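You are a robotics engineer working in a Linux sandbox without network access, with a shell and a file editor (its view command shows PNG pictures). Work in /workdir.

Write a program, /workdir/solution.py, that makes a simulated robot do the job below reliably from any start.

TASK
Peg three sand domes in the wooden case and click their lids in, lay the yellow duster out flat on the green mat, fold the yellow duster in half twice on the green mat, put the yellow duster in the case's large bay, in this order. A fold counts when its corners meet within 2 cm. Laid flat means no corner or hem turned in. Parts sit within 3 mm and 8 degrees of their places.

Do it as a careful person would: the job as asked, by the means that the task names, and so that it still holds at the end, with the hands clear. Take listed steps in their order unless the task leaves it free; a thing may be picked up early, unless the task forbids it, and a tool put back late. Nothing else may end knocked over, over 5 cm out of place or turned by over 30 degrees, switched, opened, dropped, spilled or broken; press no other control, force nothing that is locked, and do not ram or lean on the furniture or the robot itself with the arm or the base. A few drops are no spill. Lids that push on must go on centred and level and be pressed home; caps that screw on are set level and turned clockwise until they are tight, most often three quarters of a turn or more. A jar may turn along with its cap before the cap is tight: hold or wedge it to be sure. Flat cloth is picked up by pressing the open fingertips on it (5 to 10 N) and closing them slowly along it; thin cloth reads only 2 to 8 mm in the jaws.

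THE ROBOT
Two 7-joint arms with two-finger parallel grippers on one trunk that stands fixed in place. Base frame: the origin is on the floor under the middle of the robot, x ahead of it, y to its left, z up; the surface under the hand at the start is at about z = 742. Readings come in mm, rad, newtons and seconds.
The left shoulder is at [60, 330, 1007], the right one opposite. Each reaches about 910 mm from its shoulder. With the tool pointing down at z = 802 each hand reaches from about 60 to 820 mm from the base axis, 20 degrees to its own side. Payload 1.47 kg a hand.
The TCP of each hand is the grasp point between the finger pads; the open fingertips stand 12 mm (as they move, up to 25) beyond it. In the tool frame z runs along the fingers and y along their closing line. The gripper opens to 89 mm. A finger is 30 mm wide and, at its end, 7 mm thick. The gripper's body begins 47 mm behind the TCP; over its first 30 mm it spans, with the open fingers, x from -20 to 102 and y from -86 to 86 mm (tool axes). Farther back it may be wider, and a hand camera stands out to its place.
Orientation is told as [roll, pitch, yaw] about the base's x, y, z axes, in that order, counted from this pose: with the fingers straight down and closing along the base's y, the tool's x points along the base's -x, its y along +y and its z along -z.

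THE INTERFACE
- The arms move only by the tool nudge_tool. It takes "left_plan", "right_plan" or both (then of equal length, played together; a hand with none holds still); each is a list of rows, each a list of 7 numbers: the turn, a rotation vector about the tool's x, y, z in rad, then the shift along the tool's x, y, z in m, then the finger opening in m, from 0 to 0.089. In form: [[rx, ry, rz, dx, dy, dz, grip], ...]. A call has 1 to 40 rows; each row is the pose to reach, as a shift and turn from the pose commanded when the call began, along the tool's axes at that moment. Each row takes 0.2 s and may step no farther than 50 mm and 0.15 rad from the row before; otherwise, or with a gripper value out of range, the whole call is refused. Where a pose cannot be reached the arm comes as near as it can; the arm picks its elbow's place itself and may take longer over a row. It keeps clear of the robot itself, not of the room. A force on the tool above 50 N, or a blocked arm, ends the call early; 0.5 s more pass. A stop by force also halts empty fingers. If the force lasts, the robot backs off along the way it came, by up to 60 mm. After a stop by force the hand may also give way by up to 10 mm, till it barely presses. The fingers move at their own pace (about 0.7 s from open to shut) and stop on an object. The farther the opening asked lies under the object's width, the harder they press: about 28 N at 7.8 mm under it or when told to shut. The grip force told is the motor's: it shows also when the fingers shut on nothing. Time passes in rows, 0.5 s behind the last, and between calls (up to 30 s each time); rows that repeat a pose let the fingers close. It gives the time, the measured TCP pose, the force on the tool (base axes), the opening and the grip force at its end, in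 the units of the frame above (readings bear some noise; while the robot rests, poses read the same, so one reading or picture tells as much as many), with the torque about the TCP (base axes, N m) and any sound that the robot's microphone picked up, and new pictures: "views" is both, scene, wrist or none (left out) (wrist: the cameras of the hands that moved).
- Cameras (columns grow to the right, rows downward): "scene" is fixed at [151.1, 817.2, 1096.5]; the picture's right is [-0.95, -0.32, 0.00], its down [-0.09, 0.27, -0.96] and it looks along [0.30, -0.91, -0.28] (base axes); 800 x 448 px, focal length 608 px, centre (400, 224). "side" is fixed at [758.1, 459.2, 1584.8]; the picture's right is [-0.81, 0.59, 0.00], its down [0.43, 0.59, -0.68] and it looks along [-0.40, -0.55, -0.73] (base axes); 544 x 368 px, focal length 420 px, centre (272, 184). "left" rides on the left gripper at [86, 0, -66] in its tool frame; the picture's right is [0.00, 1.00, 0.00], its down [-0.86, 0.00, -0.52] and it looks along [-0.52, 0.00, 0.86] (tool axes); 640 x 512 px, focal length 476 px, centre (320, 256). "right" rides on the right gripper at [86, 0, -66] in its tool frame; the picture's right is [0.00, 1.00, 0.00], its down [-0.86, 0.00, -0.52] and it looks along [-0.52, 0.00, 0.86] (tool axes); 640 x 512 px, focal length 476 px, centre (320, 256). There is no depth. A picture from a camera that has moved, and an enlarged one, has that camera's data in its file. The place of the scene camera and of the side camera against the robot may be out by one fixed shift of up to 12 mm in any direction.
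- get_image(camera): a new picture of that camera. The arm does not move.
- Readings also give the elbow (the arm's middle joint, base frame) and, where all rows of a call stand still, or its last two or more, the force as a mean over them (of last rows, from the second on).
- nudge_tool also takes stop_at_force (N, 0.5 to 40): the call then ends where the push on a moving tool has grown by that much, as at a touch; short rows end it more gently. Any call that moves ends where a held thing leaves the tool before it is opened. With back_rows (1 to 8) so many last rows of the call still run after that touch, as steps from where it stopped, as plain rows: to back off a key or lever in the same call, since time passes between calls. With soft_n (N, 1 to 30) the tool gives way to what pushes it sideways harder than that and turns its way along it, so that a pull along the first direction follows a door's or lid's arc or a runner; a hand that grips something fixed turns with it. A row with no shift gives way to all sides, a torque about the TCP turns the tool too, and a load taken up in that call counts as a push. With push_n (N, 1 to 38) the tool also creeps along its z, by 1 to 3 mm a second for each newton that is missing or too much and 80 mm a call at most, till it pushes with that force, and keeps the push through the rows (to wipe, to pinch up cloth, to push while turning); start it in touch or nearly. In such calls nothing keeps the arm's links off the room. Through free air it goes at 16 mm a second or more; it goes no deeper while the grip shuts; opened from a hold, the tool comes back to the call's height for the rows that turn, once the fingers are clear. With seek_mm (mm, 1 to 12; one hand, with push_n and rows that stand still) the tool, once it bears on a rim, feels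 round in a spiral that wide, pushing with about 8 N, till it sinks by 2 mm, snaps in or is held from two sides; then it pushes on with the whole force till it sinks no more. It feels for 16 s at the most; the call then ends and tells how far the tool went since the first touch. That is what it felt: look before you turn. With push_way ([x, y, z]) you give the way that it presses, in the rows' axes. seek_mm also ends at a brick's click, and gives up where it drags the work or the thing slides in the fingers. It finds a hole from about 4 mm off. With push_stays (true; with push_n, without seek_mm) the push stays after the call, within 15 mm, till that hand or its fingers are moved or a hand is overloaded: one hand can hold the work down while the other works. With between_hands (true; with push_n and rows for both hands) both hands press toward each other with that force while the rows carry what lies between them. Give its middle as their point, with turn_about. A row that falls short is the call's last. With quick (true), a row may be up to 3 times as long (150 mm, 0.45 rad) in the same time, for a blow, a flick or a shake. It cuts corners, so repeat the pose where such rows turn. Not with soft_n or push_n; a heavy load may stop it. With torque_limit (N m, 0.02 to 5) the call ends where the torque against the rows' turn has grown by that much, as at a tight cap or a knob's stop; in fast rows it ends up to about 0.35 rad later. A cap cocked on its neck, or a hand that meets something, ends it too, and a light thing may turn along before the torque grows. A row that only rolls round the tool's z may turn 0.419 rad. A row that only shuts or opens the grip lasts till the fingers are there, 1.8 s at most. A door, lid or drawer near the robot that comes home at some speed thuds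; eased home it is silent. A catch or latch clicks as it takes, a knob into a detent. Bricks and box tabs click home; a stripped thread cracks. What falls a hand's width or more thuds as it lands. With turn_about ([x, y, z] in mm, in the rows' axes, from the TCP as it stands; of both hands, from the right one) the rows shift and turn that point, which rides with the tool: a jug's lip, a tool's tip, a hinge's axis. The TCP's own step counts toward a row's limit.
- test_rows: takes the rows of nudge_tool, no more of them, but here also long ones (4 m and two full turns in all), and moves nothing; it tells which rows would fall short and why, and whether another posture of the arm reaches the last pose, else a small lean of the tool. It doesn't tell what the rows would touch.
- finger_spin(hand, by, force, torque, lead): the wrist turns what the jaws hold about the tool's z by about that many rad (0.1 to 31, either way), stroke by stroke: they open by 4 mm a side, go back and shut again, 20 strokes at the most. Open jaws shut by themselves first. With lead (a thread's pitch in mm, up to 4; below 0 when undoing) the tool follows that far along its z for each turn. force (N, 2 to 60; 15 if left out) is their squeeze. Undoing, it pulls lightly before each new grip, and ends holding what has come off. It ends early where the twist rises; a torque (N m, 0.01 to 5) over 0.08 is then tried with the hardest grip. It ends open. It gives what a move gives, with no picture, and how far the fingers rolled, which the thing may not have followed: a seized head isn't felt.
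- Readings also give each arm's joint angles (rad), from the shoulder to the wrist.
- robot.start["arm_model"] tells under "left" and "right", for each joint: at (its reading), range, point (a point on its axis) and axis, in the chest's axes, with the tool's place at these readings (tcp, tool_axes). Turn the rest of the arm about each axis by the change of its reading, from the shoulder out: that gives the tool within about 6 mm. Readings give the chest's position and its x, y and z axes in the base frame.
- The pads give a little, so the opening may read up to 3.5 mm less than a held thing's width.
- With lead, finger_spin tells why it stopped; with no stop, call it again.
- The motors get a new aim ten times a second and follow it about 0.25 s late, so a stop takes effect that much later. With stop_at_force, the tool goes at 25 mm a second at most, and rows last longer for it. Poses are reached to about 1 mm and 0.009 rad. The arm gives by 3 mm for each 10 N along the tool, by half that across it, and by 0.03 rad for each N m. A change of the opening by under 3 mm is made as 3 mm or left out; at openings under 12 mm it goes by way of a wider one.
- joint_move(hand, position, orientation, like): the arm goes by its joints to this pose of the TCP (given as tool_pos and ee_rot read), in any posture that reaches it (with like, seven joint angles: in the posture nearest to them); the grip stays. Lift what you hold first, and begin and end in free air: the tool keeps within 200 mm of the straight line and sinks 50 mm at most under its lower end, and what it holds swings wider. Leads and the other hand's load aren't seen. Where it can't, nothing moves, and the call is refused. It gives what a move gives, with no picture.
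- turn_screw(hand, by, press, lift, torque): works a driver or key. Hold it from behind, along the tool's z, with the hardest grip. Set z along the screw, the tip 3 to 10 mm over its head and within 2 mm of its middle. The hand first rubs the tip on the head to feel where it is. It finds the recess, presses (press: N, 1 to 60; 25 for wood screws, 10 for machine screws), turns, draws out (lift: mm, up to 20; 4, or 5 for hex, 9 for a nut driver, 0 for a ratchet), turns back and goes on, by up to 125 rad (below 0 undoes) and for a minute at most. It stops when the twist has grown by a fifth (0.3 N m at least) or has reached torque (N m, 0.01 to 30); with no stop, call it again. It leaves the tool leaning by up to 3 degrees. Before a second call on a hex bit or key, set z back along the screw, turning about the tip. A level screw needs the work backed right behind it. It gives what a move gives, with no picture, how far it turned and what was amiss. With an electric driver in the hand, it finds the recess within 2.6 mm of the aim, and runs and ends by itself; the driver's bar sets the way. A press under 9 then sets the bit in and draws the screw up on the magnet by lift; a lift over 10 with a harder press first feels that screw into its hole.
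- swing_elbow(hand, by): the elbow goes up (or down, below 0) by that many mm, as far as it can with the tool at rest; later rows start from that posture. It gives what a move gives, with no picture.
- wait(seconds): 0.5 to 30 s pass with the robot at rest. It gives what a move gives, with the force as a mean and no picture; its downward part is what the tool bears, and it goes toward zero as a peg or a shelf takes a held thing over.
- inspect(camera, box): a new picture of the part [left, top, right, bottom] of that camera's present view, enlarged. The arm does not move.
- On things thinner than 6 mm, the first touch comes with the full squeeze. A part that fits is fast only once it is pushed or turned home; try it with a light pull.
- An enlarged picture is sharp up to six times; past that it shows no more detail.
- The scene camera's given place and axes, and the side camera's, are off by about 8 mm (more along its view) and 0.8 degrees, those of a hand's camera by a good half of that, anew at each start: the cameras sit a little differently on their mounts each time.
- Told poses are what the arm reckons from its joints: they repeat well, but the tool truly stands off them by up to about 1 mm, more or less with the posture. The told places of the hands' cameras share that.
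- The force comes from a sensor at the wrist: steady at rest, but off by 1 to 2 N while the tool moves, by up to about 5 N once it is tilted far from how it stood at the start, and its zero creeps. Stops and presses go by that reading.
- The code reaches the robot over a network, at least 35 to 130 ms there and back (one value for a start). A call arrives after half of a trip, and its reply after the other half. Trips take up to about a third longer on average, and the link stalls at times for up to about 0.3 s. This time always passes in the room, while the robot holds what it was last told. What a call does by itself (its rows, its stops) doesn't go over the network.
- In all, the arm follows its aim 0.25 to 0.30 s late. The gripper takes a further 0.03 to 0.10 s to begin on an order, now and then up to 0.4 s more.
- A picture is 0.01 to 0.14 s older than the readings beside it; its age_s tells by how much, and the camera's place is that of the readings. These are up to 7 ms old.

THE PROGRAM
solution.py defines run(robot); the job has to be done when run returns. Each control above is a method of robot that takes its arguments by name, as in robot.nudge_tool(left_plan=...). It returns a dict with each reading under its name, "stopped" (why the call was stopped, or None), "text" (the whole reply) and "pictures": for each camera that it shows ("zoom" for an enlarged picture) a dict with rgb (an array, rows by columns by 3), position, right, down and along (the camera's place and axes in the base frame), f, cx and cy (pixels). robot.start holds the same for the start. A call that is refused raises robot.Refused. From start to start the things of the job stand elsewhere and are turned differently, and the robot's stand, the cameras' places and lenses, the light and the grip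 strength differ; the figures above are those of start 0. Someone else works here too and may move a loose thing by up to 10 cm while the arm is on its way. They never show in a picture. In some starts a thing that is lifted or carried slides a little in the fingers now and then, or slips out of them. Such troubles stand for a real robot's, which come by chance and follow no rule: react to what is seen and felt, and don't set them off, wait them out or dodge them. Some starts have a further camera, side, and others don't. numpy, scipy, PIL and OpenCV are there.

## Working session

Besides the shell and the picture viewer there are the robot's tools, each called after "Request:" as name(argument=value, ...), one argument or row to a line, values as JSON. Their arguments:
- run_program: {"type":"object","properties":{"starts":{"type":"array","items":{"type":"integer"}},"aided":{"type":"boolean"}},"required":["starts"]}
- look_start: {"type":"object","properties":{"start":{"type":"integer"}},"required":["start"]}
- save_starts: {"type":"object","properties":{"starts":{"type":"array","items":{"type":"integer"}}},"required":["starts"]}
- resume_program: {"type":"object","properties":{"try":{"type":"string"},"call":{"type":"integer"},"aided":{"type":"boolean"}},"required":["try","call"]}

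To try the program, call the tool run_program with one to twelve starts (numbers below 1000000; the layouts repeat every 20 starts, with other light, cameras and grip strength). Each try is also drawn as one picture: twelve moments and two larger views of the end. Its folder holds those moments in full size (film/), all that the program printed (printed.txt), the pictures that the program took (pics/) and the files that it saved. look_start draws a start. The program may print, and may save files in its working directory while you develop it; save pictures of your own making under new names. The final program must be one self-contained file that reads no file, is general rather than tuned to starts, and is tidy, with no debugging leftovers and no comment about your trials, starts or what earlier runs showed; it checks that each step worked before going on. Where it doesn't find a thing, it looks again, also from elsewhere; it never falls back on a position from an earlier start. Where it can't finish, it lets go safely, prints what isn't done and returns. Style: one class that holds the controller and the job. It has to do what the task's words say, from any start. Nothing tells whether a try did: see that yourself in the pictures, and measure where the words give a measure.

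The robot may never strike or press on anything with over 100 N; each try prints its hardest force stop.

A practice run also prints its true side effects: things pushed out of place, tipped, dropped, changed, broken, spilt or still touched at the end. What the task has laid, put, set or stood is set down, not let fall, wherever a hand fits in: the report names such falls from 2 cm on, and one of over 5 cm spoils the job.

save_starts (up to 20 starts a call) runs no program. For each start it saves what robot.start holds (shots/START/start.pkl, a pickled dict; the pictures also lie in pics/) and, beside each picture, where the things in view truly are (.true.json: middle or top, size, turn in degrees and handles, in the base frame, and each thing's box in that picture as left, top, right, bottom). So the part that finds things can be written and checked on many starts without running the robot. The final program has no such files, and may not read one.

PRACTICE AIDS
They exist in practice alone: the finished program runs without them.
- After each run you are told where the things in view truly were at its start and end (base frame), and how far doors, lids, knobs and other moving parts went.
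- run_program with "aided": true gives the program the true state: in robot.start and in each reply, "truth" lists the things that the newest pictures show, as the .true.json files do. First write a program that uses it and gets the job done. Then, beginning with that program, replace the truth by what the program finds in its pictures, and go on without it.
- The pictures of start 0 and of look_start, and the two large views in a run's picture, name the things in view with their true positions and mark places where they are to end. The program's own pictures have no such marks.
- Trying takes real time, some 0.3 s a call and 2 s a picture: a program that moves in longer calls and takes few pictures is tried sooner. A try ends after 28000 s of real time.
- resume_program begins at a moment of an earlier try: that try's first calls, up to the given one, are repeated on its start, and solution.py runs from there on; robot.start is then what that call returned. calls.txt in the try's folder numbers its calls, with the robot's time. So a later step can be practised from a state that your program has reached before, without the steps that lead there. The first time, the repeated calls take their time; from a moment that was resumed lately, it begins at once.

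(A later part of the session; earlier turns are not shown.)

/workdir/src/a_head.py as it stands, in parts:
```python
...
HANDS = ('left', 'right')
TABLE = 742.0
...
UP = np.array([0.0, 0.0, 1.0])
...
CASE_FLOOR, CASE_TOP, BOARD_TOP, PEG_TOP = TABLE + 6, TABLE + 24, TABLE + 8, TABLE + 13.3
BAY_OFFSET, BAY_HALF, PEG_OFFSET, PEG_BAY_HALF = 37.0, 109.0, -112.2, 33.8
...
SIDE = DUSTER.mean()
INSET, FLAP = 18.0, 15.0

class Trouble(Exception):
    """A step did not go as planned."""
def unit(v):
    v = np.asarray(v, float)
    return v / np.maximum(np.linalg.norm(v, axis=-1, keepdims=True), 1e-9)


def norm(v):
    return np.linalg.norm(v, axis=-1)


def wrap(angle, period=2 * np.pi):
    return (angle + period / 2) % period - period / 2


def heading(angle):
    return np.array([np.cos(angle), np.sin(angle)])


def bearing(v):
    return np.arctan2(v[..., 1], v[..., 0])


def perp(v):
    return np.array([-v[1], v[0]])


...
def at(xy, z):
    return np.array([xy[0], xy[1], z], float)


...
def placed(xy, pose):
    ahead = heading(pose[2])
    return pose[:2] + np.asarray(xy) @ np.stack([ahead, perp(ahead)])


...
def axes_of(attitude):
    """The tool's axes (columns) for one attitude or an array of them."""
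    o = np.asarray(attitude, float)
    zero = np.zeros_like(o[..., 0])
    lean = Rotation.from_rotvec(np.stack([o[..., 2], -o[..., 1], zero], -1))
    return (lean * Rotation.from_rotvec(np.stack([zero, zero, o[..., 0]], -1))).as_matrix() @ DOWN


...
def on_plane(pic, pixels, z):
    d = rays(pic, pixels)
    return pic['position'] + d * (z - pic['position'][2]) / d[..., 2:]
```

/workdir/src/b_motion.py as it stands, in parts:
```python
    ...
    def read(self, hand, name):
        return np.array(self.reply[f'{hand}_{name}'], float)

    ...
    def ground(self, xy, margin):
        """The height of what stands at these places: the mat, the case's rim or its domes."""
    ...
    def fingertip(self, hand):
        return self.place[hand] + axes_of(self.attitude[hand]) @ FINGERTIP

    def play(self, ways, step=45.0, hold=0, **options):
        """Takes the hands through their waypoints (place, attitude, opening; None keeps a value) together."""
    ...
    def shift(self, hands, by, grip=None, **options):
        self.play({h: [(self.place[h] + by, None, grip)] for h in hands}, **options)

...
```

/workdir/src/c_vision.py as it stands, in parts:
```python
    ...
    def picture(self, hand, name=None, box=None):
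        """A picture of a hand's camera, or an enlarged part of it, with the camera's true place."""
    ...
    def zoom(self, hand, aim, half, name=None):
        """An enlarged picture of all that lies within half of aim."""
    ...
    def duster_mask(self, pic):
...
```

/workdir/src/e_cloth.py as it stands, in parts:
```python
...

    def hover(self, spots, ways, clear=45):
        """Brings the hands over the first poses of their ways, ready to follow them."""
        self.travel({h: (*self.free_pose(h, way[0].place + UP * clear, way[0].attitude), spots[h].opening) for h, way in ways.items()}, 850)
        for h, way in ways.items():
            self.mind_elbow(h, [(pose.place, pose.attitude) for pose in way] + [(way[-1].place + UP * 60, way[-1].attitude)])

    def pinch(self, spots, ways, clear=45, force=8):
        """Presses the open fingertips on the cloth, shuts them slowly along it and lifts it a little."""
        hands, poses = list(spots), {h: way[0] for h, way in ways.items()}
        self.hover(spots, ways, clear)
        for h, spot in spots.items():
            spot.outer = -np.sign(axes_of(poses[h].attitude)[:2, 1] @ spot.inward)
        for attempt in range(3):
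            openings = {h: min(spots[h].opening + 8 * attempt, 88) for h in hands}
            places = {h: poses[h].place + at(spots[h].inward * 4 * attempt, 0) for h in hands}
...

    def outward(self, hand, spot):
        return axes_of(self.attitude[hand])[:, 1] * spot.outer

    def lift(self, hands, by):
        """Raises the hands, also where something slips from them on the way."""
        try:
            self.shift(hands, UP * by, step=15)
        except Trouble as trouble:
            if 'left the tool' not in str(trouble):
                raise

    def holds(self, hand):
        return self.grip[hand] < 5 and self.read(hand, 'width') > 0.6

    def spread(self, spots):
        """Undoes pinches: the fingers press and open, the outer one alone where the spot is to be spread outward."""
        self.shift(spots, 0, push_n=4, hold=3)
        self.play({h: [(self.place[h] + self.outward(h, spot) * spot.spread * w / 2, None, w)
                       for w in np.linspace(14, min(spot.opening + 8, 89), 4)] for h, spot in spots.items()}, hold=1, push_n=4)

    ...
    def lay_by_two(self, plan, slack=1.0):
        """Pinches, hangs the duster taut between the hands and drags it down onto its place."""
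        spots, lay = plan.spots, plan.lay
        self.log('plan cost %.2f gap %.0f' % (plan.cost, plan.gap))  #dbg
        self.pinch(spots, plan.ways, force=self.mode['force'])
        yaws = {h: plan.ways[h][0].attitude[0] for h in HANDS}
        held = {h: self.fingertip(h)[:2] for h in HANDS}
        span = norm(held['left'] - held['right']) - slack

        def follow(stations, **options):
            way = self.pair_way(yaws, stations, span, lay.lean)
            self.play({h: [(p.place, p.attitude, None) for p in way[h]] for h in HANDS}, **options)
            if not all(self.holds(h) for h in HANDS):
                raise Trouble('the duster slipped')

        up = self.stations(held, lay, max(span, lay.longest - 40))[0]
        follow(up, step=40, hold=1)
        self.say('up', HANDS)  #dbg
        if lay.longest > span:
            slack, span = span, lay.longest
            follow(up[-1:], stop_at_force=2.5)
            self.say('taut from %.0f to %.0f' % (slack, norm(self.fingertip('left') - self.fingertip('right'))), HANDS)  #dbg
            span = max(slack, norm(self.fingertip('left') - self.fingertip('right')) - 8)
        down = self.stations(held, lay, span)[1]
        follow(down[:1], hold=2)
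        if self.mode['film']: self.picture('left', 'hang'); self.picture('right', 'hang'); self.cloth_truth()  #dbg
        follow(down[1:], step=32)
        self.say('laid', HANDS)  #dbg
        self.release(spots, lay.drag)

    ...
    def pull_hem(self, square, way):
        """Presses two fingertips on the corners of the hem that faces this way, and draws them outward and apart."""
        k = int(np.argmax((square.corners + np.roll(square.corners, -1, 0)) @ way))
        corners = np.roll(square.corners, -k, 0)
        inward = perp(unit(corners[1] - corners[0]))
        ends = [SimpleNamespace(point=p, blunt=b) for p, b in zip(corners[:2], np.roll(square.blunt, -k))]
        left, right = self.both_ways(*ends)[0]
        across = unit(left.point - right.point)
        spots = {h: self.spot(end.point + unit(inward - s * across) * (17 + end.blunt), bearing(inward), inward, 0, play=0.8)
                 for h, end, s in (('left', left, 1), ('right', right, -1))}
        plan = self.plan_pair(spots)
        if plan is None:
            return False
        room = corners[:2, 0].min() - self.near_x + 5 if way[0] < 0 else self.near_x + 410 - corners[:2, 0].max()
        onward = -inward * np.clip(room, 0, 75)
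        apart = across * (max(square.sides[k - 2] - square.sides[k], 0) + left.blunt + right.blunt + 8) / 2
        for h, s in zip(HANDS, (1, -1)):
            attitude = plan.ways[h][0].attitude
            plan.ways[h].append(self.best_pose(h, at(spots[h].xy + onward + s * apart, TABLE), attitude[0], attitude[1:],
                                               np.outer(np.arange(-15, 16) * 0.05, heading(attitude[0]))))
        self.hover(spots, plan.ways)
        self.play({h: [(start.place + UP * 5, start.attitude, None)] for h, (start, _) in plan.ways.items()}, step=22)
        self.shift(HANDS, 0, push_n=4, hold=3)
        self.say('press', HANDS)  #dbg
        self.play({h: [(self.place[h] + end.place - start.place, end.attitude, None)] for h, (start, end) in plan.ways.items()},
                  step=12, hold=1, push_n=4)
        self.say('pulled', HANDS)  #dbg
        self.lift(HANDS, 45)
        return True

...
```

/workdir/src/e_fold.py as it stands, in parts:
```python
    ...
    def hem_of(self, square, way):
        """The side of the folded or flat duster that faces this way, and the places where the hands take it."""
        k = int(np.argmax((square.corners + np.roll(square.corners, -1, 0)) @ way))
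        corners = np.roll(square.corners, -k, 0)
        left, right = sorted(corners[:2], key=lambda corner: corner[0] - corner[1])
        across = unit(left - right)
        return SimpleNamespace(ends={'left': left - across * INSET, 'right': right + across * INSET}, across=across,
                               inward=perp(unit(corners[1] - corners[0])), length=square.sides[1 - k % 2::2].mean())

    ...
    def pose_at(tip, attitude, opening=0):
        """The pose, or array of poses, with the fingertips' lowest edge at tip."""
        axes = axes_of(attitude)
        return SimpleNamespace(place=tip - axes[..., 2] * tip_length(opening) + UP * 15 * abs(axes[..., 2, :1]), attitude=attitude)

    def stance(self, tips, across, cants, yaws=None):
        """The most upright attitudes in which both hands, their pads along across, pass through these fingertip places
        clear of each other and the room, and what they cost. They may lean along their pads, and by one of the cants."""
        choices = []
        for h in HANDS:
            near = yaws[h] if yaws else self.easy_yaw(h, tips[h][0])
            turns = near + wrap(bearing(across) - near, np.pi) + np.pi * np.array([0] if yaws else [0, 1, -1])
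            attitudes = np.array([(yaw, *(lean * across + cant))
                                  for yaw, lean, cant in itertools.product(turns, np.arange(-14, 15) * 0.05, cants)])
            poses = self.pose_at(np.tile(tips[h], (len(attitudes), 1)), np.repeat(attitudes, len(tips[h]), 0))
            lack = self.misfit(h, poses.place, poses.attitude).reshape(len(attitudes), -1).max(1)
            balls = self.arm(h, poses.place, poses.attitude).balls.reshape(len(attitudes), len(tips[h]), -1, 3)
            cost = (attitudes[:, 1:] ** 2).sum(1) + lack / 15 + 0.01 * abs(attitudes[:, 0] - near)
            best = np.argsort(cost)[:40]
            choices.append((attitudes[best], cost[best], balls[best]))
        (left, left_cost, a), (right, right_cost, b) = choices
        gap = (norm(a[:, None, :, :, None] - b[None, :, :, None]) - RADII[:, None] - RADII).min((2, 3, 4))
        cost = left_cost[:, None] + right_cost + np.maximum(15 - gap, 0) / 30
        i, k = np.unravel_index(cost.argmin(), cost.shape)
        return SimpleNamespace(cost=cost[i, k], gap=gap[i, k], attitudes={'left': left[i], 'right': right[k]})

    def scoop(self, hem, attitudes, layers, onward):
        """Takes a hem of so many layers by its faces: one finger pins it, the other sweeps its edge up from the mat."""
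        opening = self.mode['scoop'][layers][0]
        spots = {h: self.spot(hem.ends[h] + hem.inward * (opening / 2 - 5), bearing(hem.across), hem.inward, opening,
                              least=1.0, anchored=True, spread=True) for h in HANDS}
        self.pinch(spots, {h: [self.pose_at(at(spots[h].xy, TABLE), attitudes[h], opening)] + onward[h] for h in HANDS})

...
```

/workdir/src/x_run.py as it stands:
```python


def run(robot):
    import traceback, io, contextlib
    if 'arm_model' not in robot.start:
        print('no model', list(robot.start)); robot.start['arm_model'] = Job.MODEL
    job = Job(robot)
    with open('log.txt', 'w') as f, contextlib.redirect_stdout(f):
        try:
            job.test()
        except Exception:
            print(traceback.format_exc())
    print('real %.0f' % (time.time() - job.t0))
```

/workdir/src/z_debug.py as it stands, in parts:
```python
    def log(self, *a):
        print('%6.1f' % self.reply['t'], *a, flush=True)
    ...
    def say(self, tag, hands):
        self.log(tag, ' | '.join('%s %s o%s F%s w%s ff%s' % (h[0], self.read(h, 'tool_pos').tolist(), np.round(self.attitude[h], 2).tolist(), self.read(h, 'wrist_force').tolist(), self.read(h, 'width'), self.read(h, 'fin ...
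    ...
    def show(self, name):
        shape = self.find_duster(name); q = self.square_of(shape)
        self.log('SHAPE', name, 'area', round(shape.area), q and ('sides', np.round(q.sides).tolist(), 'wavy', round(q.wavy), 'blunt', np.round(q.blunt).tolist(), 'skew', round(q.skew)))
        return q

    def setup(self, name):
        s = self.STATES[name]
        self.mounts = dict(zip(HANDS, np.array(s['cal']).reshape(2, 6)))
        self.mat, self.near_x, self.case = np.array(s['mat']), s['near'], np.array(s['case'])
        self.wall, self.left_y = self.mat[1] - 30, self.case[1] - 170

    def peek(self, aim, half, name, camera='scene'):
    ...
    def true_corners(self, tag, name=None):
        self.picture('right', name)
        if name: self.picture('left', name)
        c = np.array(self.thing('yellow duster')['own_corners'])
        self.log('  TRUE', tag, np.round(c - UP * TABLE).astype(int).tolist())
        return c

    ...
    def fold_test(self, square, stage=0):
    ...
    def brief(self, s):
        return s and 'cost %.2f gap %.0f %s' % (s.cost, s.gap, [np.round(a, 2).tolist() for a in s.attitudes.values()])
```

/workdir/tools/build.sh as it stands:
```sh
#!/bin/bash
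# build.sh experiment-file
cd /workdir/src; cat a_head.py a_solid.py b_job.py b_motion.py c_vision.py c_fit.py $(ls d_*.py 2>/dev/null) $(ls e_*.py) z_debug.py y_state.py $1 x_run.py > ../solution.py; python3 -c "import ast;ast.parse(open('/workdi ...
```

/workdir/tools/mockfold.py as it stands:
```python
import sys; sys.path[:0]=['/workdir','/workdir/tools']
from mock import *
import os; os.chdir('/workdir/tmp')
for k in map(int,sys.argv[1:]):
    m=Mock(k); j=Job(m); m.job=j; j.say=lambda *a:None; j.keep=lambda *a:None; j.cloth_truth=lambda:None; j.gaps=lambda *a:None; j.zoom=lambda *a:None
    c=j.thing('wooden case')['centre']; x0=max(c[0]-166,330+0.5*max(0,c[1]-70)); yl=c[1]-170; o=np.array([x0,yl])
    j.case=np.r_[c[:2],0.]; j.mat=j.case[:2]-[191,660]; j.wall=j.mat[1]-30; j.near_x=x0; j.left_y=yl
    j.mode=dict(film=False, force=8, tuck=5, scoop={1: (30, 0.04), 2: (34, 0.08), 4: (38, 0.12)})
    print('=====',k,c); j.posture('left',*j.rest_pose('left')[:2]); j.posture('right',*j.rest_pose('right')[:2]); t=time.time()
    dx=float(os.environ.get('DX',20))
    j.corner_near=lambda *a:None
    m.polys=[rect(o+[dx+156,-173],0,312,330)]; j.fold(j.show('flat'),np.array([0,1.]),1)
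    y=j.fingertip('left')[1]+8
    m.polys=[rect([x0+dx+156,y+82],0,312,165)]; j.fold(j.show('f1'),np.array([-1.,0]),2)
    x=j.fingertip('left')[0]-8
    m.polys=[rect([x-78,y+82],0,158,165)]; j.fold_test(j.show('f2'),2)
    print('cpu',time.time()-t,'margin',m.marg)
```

View /workdir/tmp/a.png

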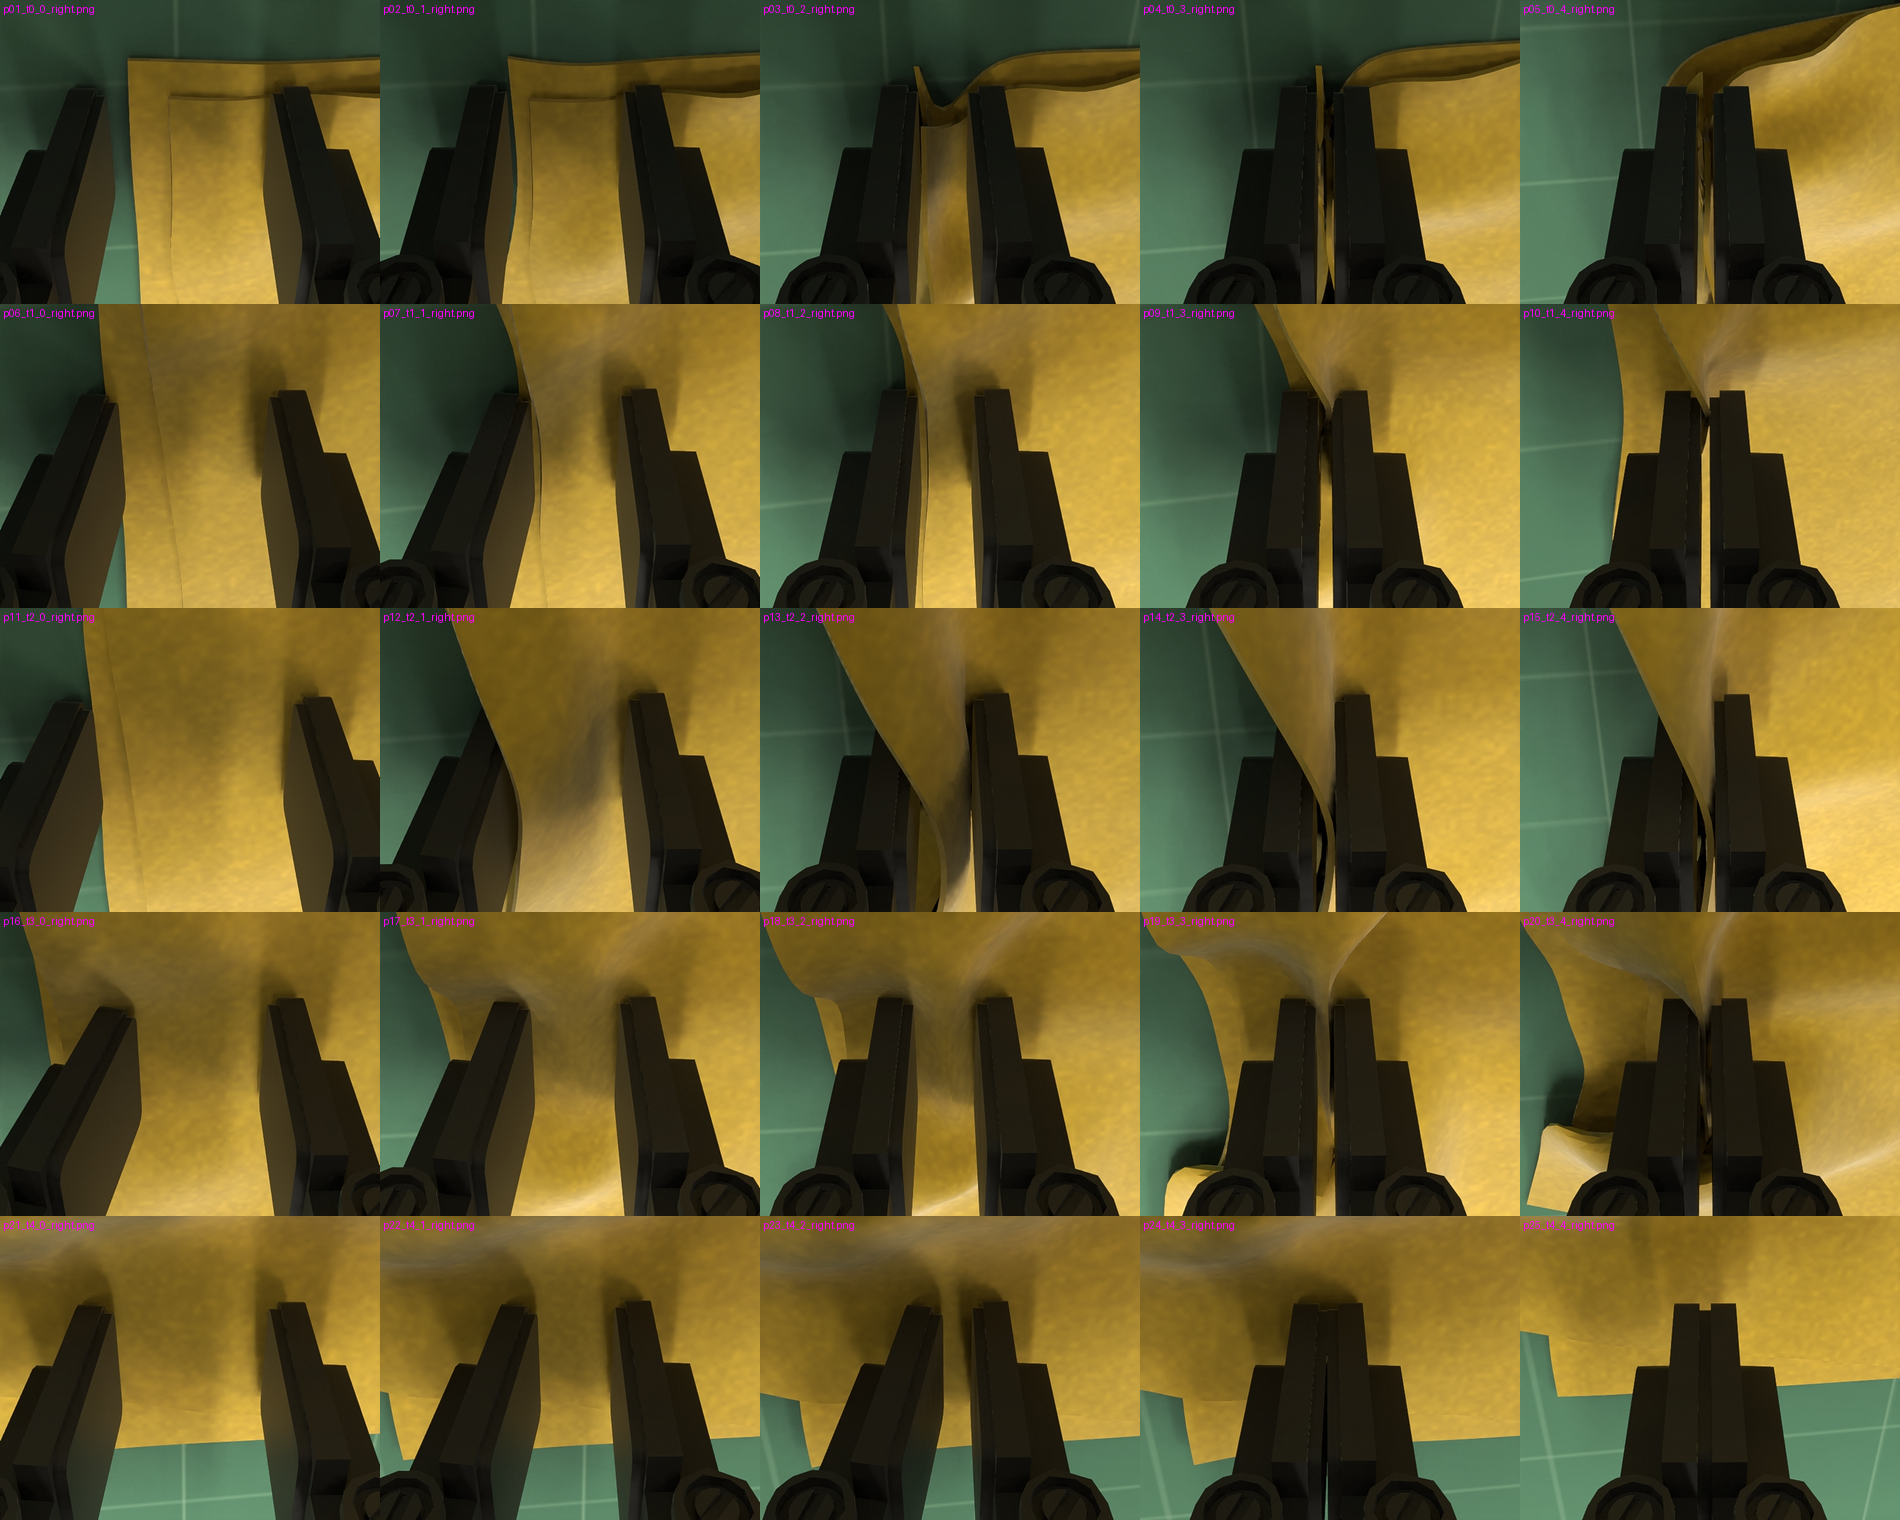

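```bash
cd /workdir; sed -i 's/^INSET, FLAP = 18.0, 15.0/INSET = 21.0/' src/a_head.py
python3 - <<'E'
p='/workdir/src/e_cloth.py'; s=open(p).read()
old=s[s.index("    def pinch(self, spots, ways"):s.index("    def outward(self, hand, spot):")]
new='''    def gather(self, poses, openings, drifts):
        """Presses the open fingertips down at these poses, shuts them slowly and lifts them a little. Meanwhile each
        hand moves by its drift times the way of a finger."""
        hands = list(poses)
        self.play({h: [(pose.place + UP * 25, pose.attitude, openings[h]), (pose.place + UP * 5, None, None)]
                   for h, pose in poses.items()}, step=25)
        self.shift(hands, 0, push_n=8, hold=3)
        self.say('press', hands)  #dbg
        steps = int(max(openings[h] for h in hands) // 9)
        self.play({h: [(self.place[h] + drifts[h] * (openings[h] - w) / 2, None, w)
                       for w in np.linspace(openings[h], 12, steps)[1:]] for h in hands}, hold=1, push_n=8)
        stalled = hands
        for rise, drift in ((self.mode['rise'], 5), (3, 0), (3, 0)):
            self.play({h: [(self.place[h] + UP * rise + drifts[h] * drift, None, 7), (None, None, None), (None, None, 0)] for h in stalled})
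            self.say('shut', stalled)  #dbg
            stalled = [h for h in stalled if self.read(h, 'finger_force') < 14 and self.read(h, 'width') > 5]
            if not stalled:
                break
        self.lift(hands, 25)
        self.say('lifted', hands)  #dbg

    def pinch(self, spots, ways, clear=45):
        """Pinches up a ridge of cloth at each spot; a hand that misses tries again, wider and farther in."""
        hands = list(spots)
        self.hover({h: spots[h].opening for h in hands}, ways, clear)
        for h, spot in spots.items():
            spot.outer = -np.sign(axes_of(ways[h][0].attitude)[:2, 1] @ spot.inward)
        for attempt in range(3):
            self.gather({h: SimpleNamespace(place=ways[h][0].place + at(spots[h].inward * 4 * attempt, 0), attitude=ways[h][0].attitude)
                         for h in hands}, {h: min(spots[h].opening + 8 * attempt, 88) for h in hands},
                        {h: -self.outward(h, spots[h]) * spots[h].anchored for h in hands})
            hands = [h for h in hands if self.read(h, 'width') < 1.8]
            if not hands:
                return
            self.log('MISS', hands)  #dbg
            thin = {h: spots[h] for h in hands if self.holds(h)}
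            if thin:
                self.shift(thin, -UP * 24, step=13)
                self.spread(thin)
        raise Trouble('a pinch missed')

'''
s=s.replace(old,new)
s=s.replace("def hover(self, spots, ways, clear=45):","def hover(self, openings, ways, clear=45):").replace("way[0].attitude), spots[h].opening) for h","way[0].attitude), openings[h]) for h")
s=s.replace("self.hover(spots, plan.ways)","self.hover(dict.fromkeys(HANDS, 0), plan.ways)")
s=s.replace("self.pinch(spots, plan.ways, force=self.mode['force'])","self.pinch(spots, plan.ways)")
open(p,'w').write(s)

p='/workdir/src/e_fold.py'; s=open(p).read()
i=s.index("    def scoop(self"); 
s=s[:i]+'''    def outline_near(self, hand, place, onward, outward, name=None):
        """The points of the lying duster's outline that a hand sees round a place, measured from it along two ways."""
        pic = self.picture(hand, name)
        mask = self.duster_mask(pic)
        if mask is None:
            return np.zeros((0, 2))
        pixels = np.concatenate(cv2.findContours(mask, cv2.RETR_EXTERNAL, cv2.CHAIN_APPROX_NONE)[0])[:, 0]
        pixels = pixels[(pixels > 1).all(1) & (pixels < np.array(mask.shape[::-1]) - 2).all(1)]
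        points = (on_plane(pic, pixels, TABLE + 2)[:, :2] - place) @ np.stack([onward, outward], 1)
        return points[(abs(points) < [50, 60]).all(1)]

    def corner_near(self, hand, guess, onward, outward, name=None):
        """The corner of the lying duster that points these two ways, taken round all its layers; None if unseen."""
        points = self.outline_near(hand, guess, onward, outward, name)
        if len(points) < 40:
            return None
        back = points[points.sum(1).argmax()] - points
        edges = [points[(back[:, 1 - k] > 2) & (back[:, 1 - k] < 32) & (back[:, k] < 9), k] for k in (0, 1)]
        return guess + np.percentile(edges[0], 80) * onward + np.percentile(edges[1], 80) * outward if min(map(len, edges)) > 8 else None

    def scoop(self, hem, attitudes, layers, onward):
        """Takes a hem of so many layers by its faces: one finger pins it, the other sweeps its edge up from the mat.
        Gives the length of cloth in the jaws."""
        opening, gap = self.mode['scoop'][layers][0], self.mode['gap']
        inward = at(hem.inward, 0)
        hands = HANDS

        def pose(h):
            return self.pose_at(at(hem.ends[h], TABLE) + inward * (opening / 2 - gap), attitudes[h], opening)

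        self.hover(dict.fromkeys(HANDS, opening), {h: [pose(h)] + onward[h] for h in HANDS}, 55)
        for attempt in range(3):
            for h in hands:
                corner = self.corner_near(h, hem.ends[h] + hem.outward[h] * INSET, -hem.inward, hem.outward[h], 'aim')
                self.log('aim', h, np.round(hem.ends[h] + hem.outward[h] * INSET, 1), None if corner is None else np.round(corner, 1))  #dbg
                if corner is not None:
                    hem.ends[h] = corner - hem.outward[h] * INSET
            self.gather({h: pose(h) for h in hands}, dict.fromkeys(HANDS, opening), dict.fromkeys(HANDS, inward))
            self.play({h: [(self.place[h] + inward * 15 + UP * 15, None, None)] for h in hands}, step=15)
            if self.mode['film']: self.true_corners('scooped'); [self.zoom(h, self.fingertip(h), 40, 'scooped') for h in hands]  #dbg
            left_behind = {h: self.outline_near(h, hem.ends[h], -hem.inward, hem.outward[h], 'lifted') for h in hands}
            self.log('behind', {h: round(p[:, 0].max()) if len(p) else None for h, p in left_behind.items()})  #dbg
            hands = [h for h in hands if self.read(h, 'width') < 1.2 or (left_behind[h][:, 0] > -self.mode['behind']).sum() > 20]
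            if not hands:
                return opening - gap
            self.log('MISS', hands)  #dbg
            holding = [h for h in hands if self.holds(h)]
            if holding:
                self.play({h: [(pose(h).place + inward * (opening / 2 - 6) + UP * 12, None, None)] for h in holding}, step=15)
                self.drop_hem(holding, -hem.inward, opening - gap)
            self.play({h: [(pose(h).place + UP * 55, None, opening)] for h in hands}, step=25)
            gap += 2
            opening += 2
        raise Trouble('a hem was not taken up')

    def carry(self, tips, attitudes, **options):
        """Takes what both hands hold through these fingertip places, turning them evenly to these attitudes."""
        ways = {}
        for h in HANDS:
            between = np.linspace(self.attitude[h], attitudes[h], len(tips[h]) + 1)[1:]
            ways[h] = [(place, attitude, None) for place, attitude in zip(self.pose_at(np.array(tips[h]), between).place, between)]
        self.play(ways, **options)
        if not all(self.holds(h) for h in HANDS):
            raise Trouble('the duster slipped')

    def drop_hem(self, hands, onward, flap):
        """Opens the leading fingers, strokes the hem that stood in the jaws over forward and lifts the hands."""
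        onward = at(onward, 0)
        self.play({h: [(self.place[h] + onward * w / 2, None, w) for w in (14, 22)] for h in hands}, hold=1)
        if self.mode['film']: self.true_corners('open')  #dbg
        self.shift(hands, onward * (flap - 3), step=8)
        if self.mode['film']: self.true_corners('swept'); [self.zoom(h, self.fingertip(h), 40, 'swept') for h in hands]  #dbg
        self.lift(hands, 45)

    def plan_fold(self, hem, layers):
        """The way of a fold whose crease lies as far from the hem as the hands can follow. Short of half the length,
        the opposite hem is drawn nearer while the hands rise."""
        opening, cant = self.mode['scoop'][layers]
        half = hem.length / 2
        arm = half - opening + 10
        arc = [(-68, arm + 5), (0.15 * arm, 0.85 * arm), (0.52 * arm, 0.6 * arm), (arm - 15, 30), (arm, 6 + 2 * layers), (arm + 35, 50)]
        taking = self.stance({h: np.array([at(end + hem.inward * u, TABLE + z) for u, z in ((10, 0), (40, 45))]) for h, end in hem.ends.items()},
                             hem.across, [hem.inward * cant], weight=4)
        yaws = {h: taking.attitudes[h][0] for h in HANDS}
        plans = []
        for crease in np.arange(half, -30, -20):
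            tips = {h: np.array([at(end + hem.inward * (crease + u), TABLE + z) for u, z in arc]) for h, end in hem.ends.items()}
            bulge = np.array([end + hem.inward * (crease - 20) for end in hem.ends.values()])
            if bulge[:, 0].min() > self.mat[0] and (self.ground(np.linspace(*bulge, 9), 0) == TABLE).all():
                rising = self.stance({h: tips[h][:1] for h in HANDS}, hem.across, [0, -0.15 * hem.inward], yaws)
                laying = self.stance({h: tips[h][2:] for h in HANDS}, hem.across, [0], yaws)
                plans.append(SimpleNamespace(cost=taking.cost / 4 + rising.cost + laying.cost + (half - crease) / 1500, taking=taking.attitudes,
                                             rising=rising.attitudes, laying=laying.attitudes, tips=tips, note=[self.brief(x) for x in (taking, rising, laying)],
                                             meeting={h: end + hem.inward * (crease + half) for h, end in hem.ends.items()}))
        plan = min(plans, key=lambda plan: plan.cost, default=None)
        if plan is None or plan.cost > 4:
            raise Trouble('the fold is out of reach')
        return plan

    def fold(self, square, way, layers):
        """Folds the side that faces this way onto the opposite one, aiming at the corners that the hands see there."""
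        hem = self.hem_of(square, way)
        plan = self.plan_fold(hem, layers)
        tips = plan.tips
        self.log('FOLD', layers, *plan.note, np.round(tips['left'][[0, 4]]).tolist())  #dbg
        if self.mode['film']: self.true_corners('before')  #dbg
        flap = self.scoop(hem, plan.taking, layers, {h: [self.pose_at(tips[h][0], plan.rising[h]), self.pose_at(tips[h][-1], plan.laying[h])] for h in HANDS})
        span = norm(self.fingertip('left') - self.fingertip('right')) + self.mode['taut']
        for h in HANDS:
            tips[h][:, :2] += hem.outward[h] * (span - norm(plan.meeting['left'] - plan.meeting['right'])) / 2
        self.carry({h: tips[h][:1] for h in HANDS}, plan.rising, step=25)
        self.carry({h: tips[h][1:3] for h in HANDS}, plan.laying, step=25, hold=1)
        guess = {h: plan.meeting[h] + hem.outward[h] * INSET for h in HANDS}
        seen = {h: self.corner_near(h, guess[h], hem.inward, hem.outward[h], 'corner') for h in HANDS}
        self.log('corners', {h: (np.round(guess[h]).tolist(), None if seen[h] is None else np.round(seen[h], 1).tolist()) for h in HANDS})  #dbg
        if self.mode['film']: self.true_corners('look')  #dbg
        off = {h: seen[h] - guess[h] for h in HANDS if seen[h] is not None}
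        left, right = (guess[h] + off.get(h, sum(off.values(), np.zeros(2))) for h in HANDS)
        across = unit(left - right)
        onward = perp(across) * np.sign(perp(across) @ hem.inward)
        ends = {h: (left + right) / 2 + s * across * span / 2 - onward * (flap - self.mode['short']) for h, s in zip(HANDS, (1, -1))}
        self.carry({h: [at(ends[h] - onward * 15, tips[h][3, 2]), at(ends[h], tips[h][4, 2])] for h in HANDS}, plan.laying, step=14, hold=1)
        self.say('end', HANDS)  #dbg
        if self.mode['film']: self.true_corners('end')  #dbg
        self.drop_hem(HANDS, onward, flap)

    def stow(self, square, way):
        """Hangs the folded duster by the hems that face this way, and lays it in the bay from the far wall on."""
        hem = self.hem_of(square, way)
        opening, cant = self.mode['scoop'][4]
        hanging = hem.length - opening + 10
        up = {h: np.array([at(end + hem.inward * u, TABLE + z) for u, z in ((10, 0), (50, 45), (hanging - 30, hanging), (hanging - 30, hanging + 60))])
              for h, end in hem.ends.items()}
        across = perp(heading(self.case[2]))

        def down(span):
            return {h: np.array([at(placed([BAY_OFFSET + BAY_HALF - 28 - u, s * span / 2], self.case), CASE_FLOOR + z) for u, z in (
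                (0, hanging + 54), (0, hanging + 8), (0.35 * hanging, 0.72 * hanging), (hanging - 30, 36), (hanging - 10, 14))])
                    for h, s in zip(HANDS, (1, -1))}

        tips = down(norm(hem.ends['left'] - hem.ends['right']))
        taking = self.stance(up, hem.across, [hem.inward * cant], weight=4)
        yaws = {h: taking.attitudes[h][0] + wrap(bearing(across) - bearing(hem.across)) for h in HANDS}
        hang = self.stance({h: tips[h][:3] for h in HANDS}, across, np.outer([0, -0.2, -0.4, -0.6], perp(across)), yaws)
        laying = self.stance({h: tips[h][3:] for h in HANDS}, across, [0], yaws)
        self.log('STOW', *map(self.brief, (taking, hang, laying)))  #dbg
        if self.mode['film']: self.true_corners('before')  #dbg
        flap = self.scoop(hem, taking.attitudes, 4, {h: [self.pose_at(up[h][-1], taking.attitudes[h]), self.pose_at(tips[h][0], hang.attitudes[h]),
                                                         self.pose_at(tips[h][-1], laying.attitudes[h])] for h in HANDS})
        tips = down(norm(self.fingertip('left') - self.fingertip('right')))
        self.carry({h: [self.fingertip(h) + tip - up[h][1] for tip in up[h][2:]] for h in HANDS}, taking.attitudes, step=25)
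        if self.mode['film']: self.true_corners('up'); self.peek(self.fingertip('left') - UP * 80, 110, 'up')  #dbg
        self.carry({h: tips[h][:1] for h in HANDS}, hang.attitudes, step=25, hold=4)
        self.carry({h: tips[h][1:3] for h in HANDS}, hang.attitudes, step=15)
        if self.mode['film']: self.peek(self.fingertip('left') - UP * 50, 110, 'down')  #dbg
        self.carry({h: tips[h][3:] for h in HANDS}, laying.attitudes, step=15, hold=1)
        self.say('end', HANDS)  #dbg
        if self.mode['film']: self.true_corners('end'); self.peek(self.fingertip('left') + [60, 0, 0], 100, 'end')  #dbg
        self.drop_hem(HANDS, -heading(self.case[2]), flap - 6)
'''
s=s.replace("def stance(self, tips, across, cants, yaws=None):","def stance(self, tips, across, cants, yaws=None, weight=1):").replace("cost = (attitudes[:, 1:] ** 2).sum(1) + lack / 15 + 0.01 * abs(attitudes[:, 0] - near)","cost = weight * (attitudes[:, 1:] ** 2).sum(1) + lack / 15 + 0.01 * abs(attitudes[:, 0] - near)")
s=s.replace("across=across,\n                               inward=perp","across=across,\n                               outward={'left': across, 'right': -across}, inward=perp")
open(p,'w').write(s)
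E
cat > src/x_scoop.py <<'E'

    MODE = dict(film=True, tuck=5, scoop={1: (32, 0.04), 2: (36, 0.08), 4: (42, 0.11)}, gap=5, rise=3, behind=8, taut=2, short=4)

    def test(self):
        self.setup('021_start33')
        self.mode = dict(self.MODE)
        self.fold_test(self.show('flat'))
E
sed -i "s/j.mode=dict(film=False.*/j.mode=dict(j.MODE,film=False); j.outline_near=lambda *a:np.zeros((0,2))/" tools/mockfold.py
tools/build.sh x_scoop.py; python3 tools/mockfold.py 6 15 13 2 2>&1 | grep -v -E "SHAPE|corners|aim|behind" | cut -c1-320
```

```text
===== 6 [440.0, 0.0, 754.0]
   2.3 FOLD 1 cost 0.28 gap 15 [[-3.14, 0.25, -0.04], [-3.14, -0.0, -0.04]] cost 0.03 gap 15 [[-3.14, 0.05, -0.0], [-3.14, 0.0, 0.15]] cost 0.35 gap 13 [[-3.14, 0.45, -0.0], [-3.14, 0.25, -0.0]] [[370.0, -94.0, 891.0], [370.0, -307.0, 750.0]]
   4.8 elbow left -6 [12. 20.]
   4.8    joints off [0.0, 0.0, -0.0, -0.0, 0.0, 0.0, -0.0]
   GAP -8 [ 363. -184.  893.] [ 639. -186.  891.] {}
  23.5 FOLD 2 cost 0.10 gap 15 [[-1.57, 0.08, -0.0], [-4.71, 0.08, 0.05]] cost 0.00 gap 15 [[-1.57, 0.0, 0.0], [-4.71, 0.0, 0.05]] cost 0.01 gap 29 [[-1.57, -0.0, -0.1], [-4.71, 0.0, 0.0]] [[317.0, -187.0, 877.0], [516.0, -188.0, 752.0]]
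  44.3 STOW cost 0.23 gap 42 [[-1.57, -0.11, -0.15], [-4.71, -0.11, -0.0]] cost 0.00 gap 15 [[-1.57, -0.0, 0.0], [-4.71, -0.0, 0.05]] cost 0.00 gap 15 [[-1.57, 0.0, 0.0], [-4.71, 0.0, 0.05]]
cpu 2.789534568786621 margin 313.30809948602365
===== 15 [540.0, 200.0, 754.0]
   2.3 FOLD 1 cost 0.26 gap 21 [[-3.14, 0.15, -0.04], [-3.14, 0.15, -0.04]] cost 0.03 gap 22 [[-3.14, 0.05, -0.0], [-3.14, 0.05, 0.15]] cost 0.28 gap 15 [[-3.14, 0.5, -0.0], [-3.14, 0.15, -0.0]] [[435.0, -34.0, 891.0], [434.0, -246.0, 750.0]]
   4.8 elbow right 4 [-28.  45.]
   4.8    joints off [-0.0, 0.0, 0.0, -0.0, 0.0, 0.0, -0.0]
   GAP -7 [ 427. -124.  892.] [ 704. -126.  890.] {}
  23.7 FOLD 2 cost 0.11 gap 28 [[-1.57, 0.08, -0.05], [-4.71, 0.08, 0.05]] cost 0.06 gap 20 [[-1.57, 0.0, -0.15], [-4.71, -0.15, -0.1]] cost 0.13 gap 58 [[-1.57, 0.0, -0.35], [-4.71, 0.0, 0.0]] [[422.0, -127.0, 878.0], [621.0, -127.0, 752.0]]
  23.7 elbow right -6 [ 4. 37.]
  23.7    joints off [0.0, 0.0, -0.0, -0.0, -0.0, 0.0, -0.0]
  26.2 elbow right -8 [-9. 66.]
  26.2    joints off [-0.0, 0.0, 0.0, -0.0, -0.0, -0.0, 0.0]
  44.3 STOW cost 0.94 gap 22 [[-4.71, -0.11, -0.45], [-4.71, -0.11, 0.05]] cost 0.17 gap 16 [[-4.71, 0.0, -0.25], [-4.71, 0.2, 0.25]] cost 0.13 gap 17 [[-4.71, 0.0, -0.3], [-4.71, 0.0, 0.2]]
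cpu 3.0162384510040283 margin 166.54340653913846
===== 13 [490.0, 50.0, 754.0]
   2.3 FOLD 1 cost 0.16 gap 15 [[-3.14, 0.15, -0.04], [-3.14, 0.1, -0.04]] cost 0.01 gap 16 [[-3.14, 0.1, 0.0], [-3.14, 0.05, 0.0]] cost 0.13 gap 15 [[-3.14, 0.35, 0.0], [-3.14, 0.05, 0.0]] [[370.0, -44.0, 891.0], [370.0, -257.0, 750.0]]
  23.3 FOLD 2 cost 0.10 gap 15 [[-1.57, 0.08, -0.0], [-4.71, 0.08, 0.05]] cost 0.00 gap 15 [[-1.57, 0.0, 0.0], [-4.71, 0.0, 0.05]] cost 0.00 gap 15 [[-1.57, -0.0, -0.05], [-4.71, 0.0, 0.0]] [[357.0, -137.0, 877.0], [556.0, -138.0, 752.0]]
  25.8 elbow left 3 [16. 34.]
  25.8    joints off [0.0, 0.0, -0.0, -0.0, -0.0, 0.0, 0.0]
  43.9 STOW cost 0.23 gap 42 [[-1.57, -0.11, -0.15], [-4.71, -0.11, -0.0]] cost 0.00 gap 15 [[-1.57, -0.0, 0.0], [-4.71, -0.0, 0.05]] cost 0.00 gap 15 [[-1.57, 0.0, 0.0], [-4.71, 0.0, 0.05]]
cpu 2.669010877609253 margin 271.78700938243367
===== 2 [390.0, 150.0, 754.0]
   2.3 FOLD 1 cost 0.09 gap 15 [[-3.14, 0.1, -0.04], [-3.14, 0.05, -0.04]] cost 0.02 gap 29 [[-3.14, 0.0, 0.0], [-3.14, 0.05, 0.15]] cost 0.16 gap 16 [[-3.14, 0.4, 0.0], [-3.14, 0.05, 0.0]] [[410.0, 15.0, 890.0], [410.0, -196.0, 750.0]]
  23.3 FOLD 2 cost 0.12 gap 27 [[-1.57, 0.08, -0.05], [-4.71, 0.08, 0.05]] cost 0.01 gap 27 [[-1.57, -0.0, -0.05], [-4.71, 0.0, 0.05]] cost 0.01 gap 27 [[-1.57, -0.0, -0.05], [-4.71, 0.0, 0.05]] [[397.0, -77.0, 878.0], [596.0, -78.0, 752.0]]
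  43.9 STOW cost 0.18 gap 28 [[-1.57, -0.11, -0.1], [-4.72, -0.11, 0.0]] cost 0.01 gap 28 [[-1.57, 0.0, -0.05], [-4.71, -0.0, 0.05]] cost 0.01 gap 28 [[-1.57, 0.0, -0.05], [-4.71, 0.0, 0.05]]
cpu 2.6485962867736816 margin 180.2177593673308
```

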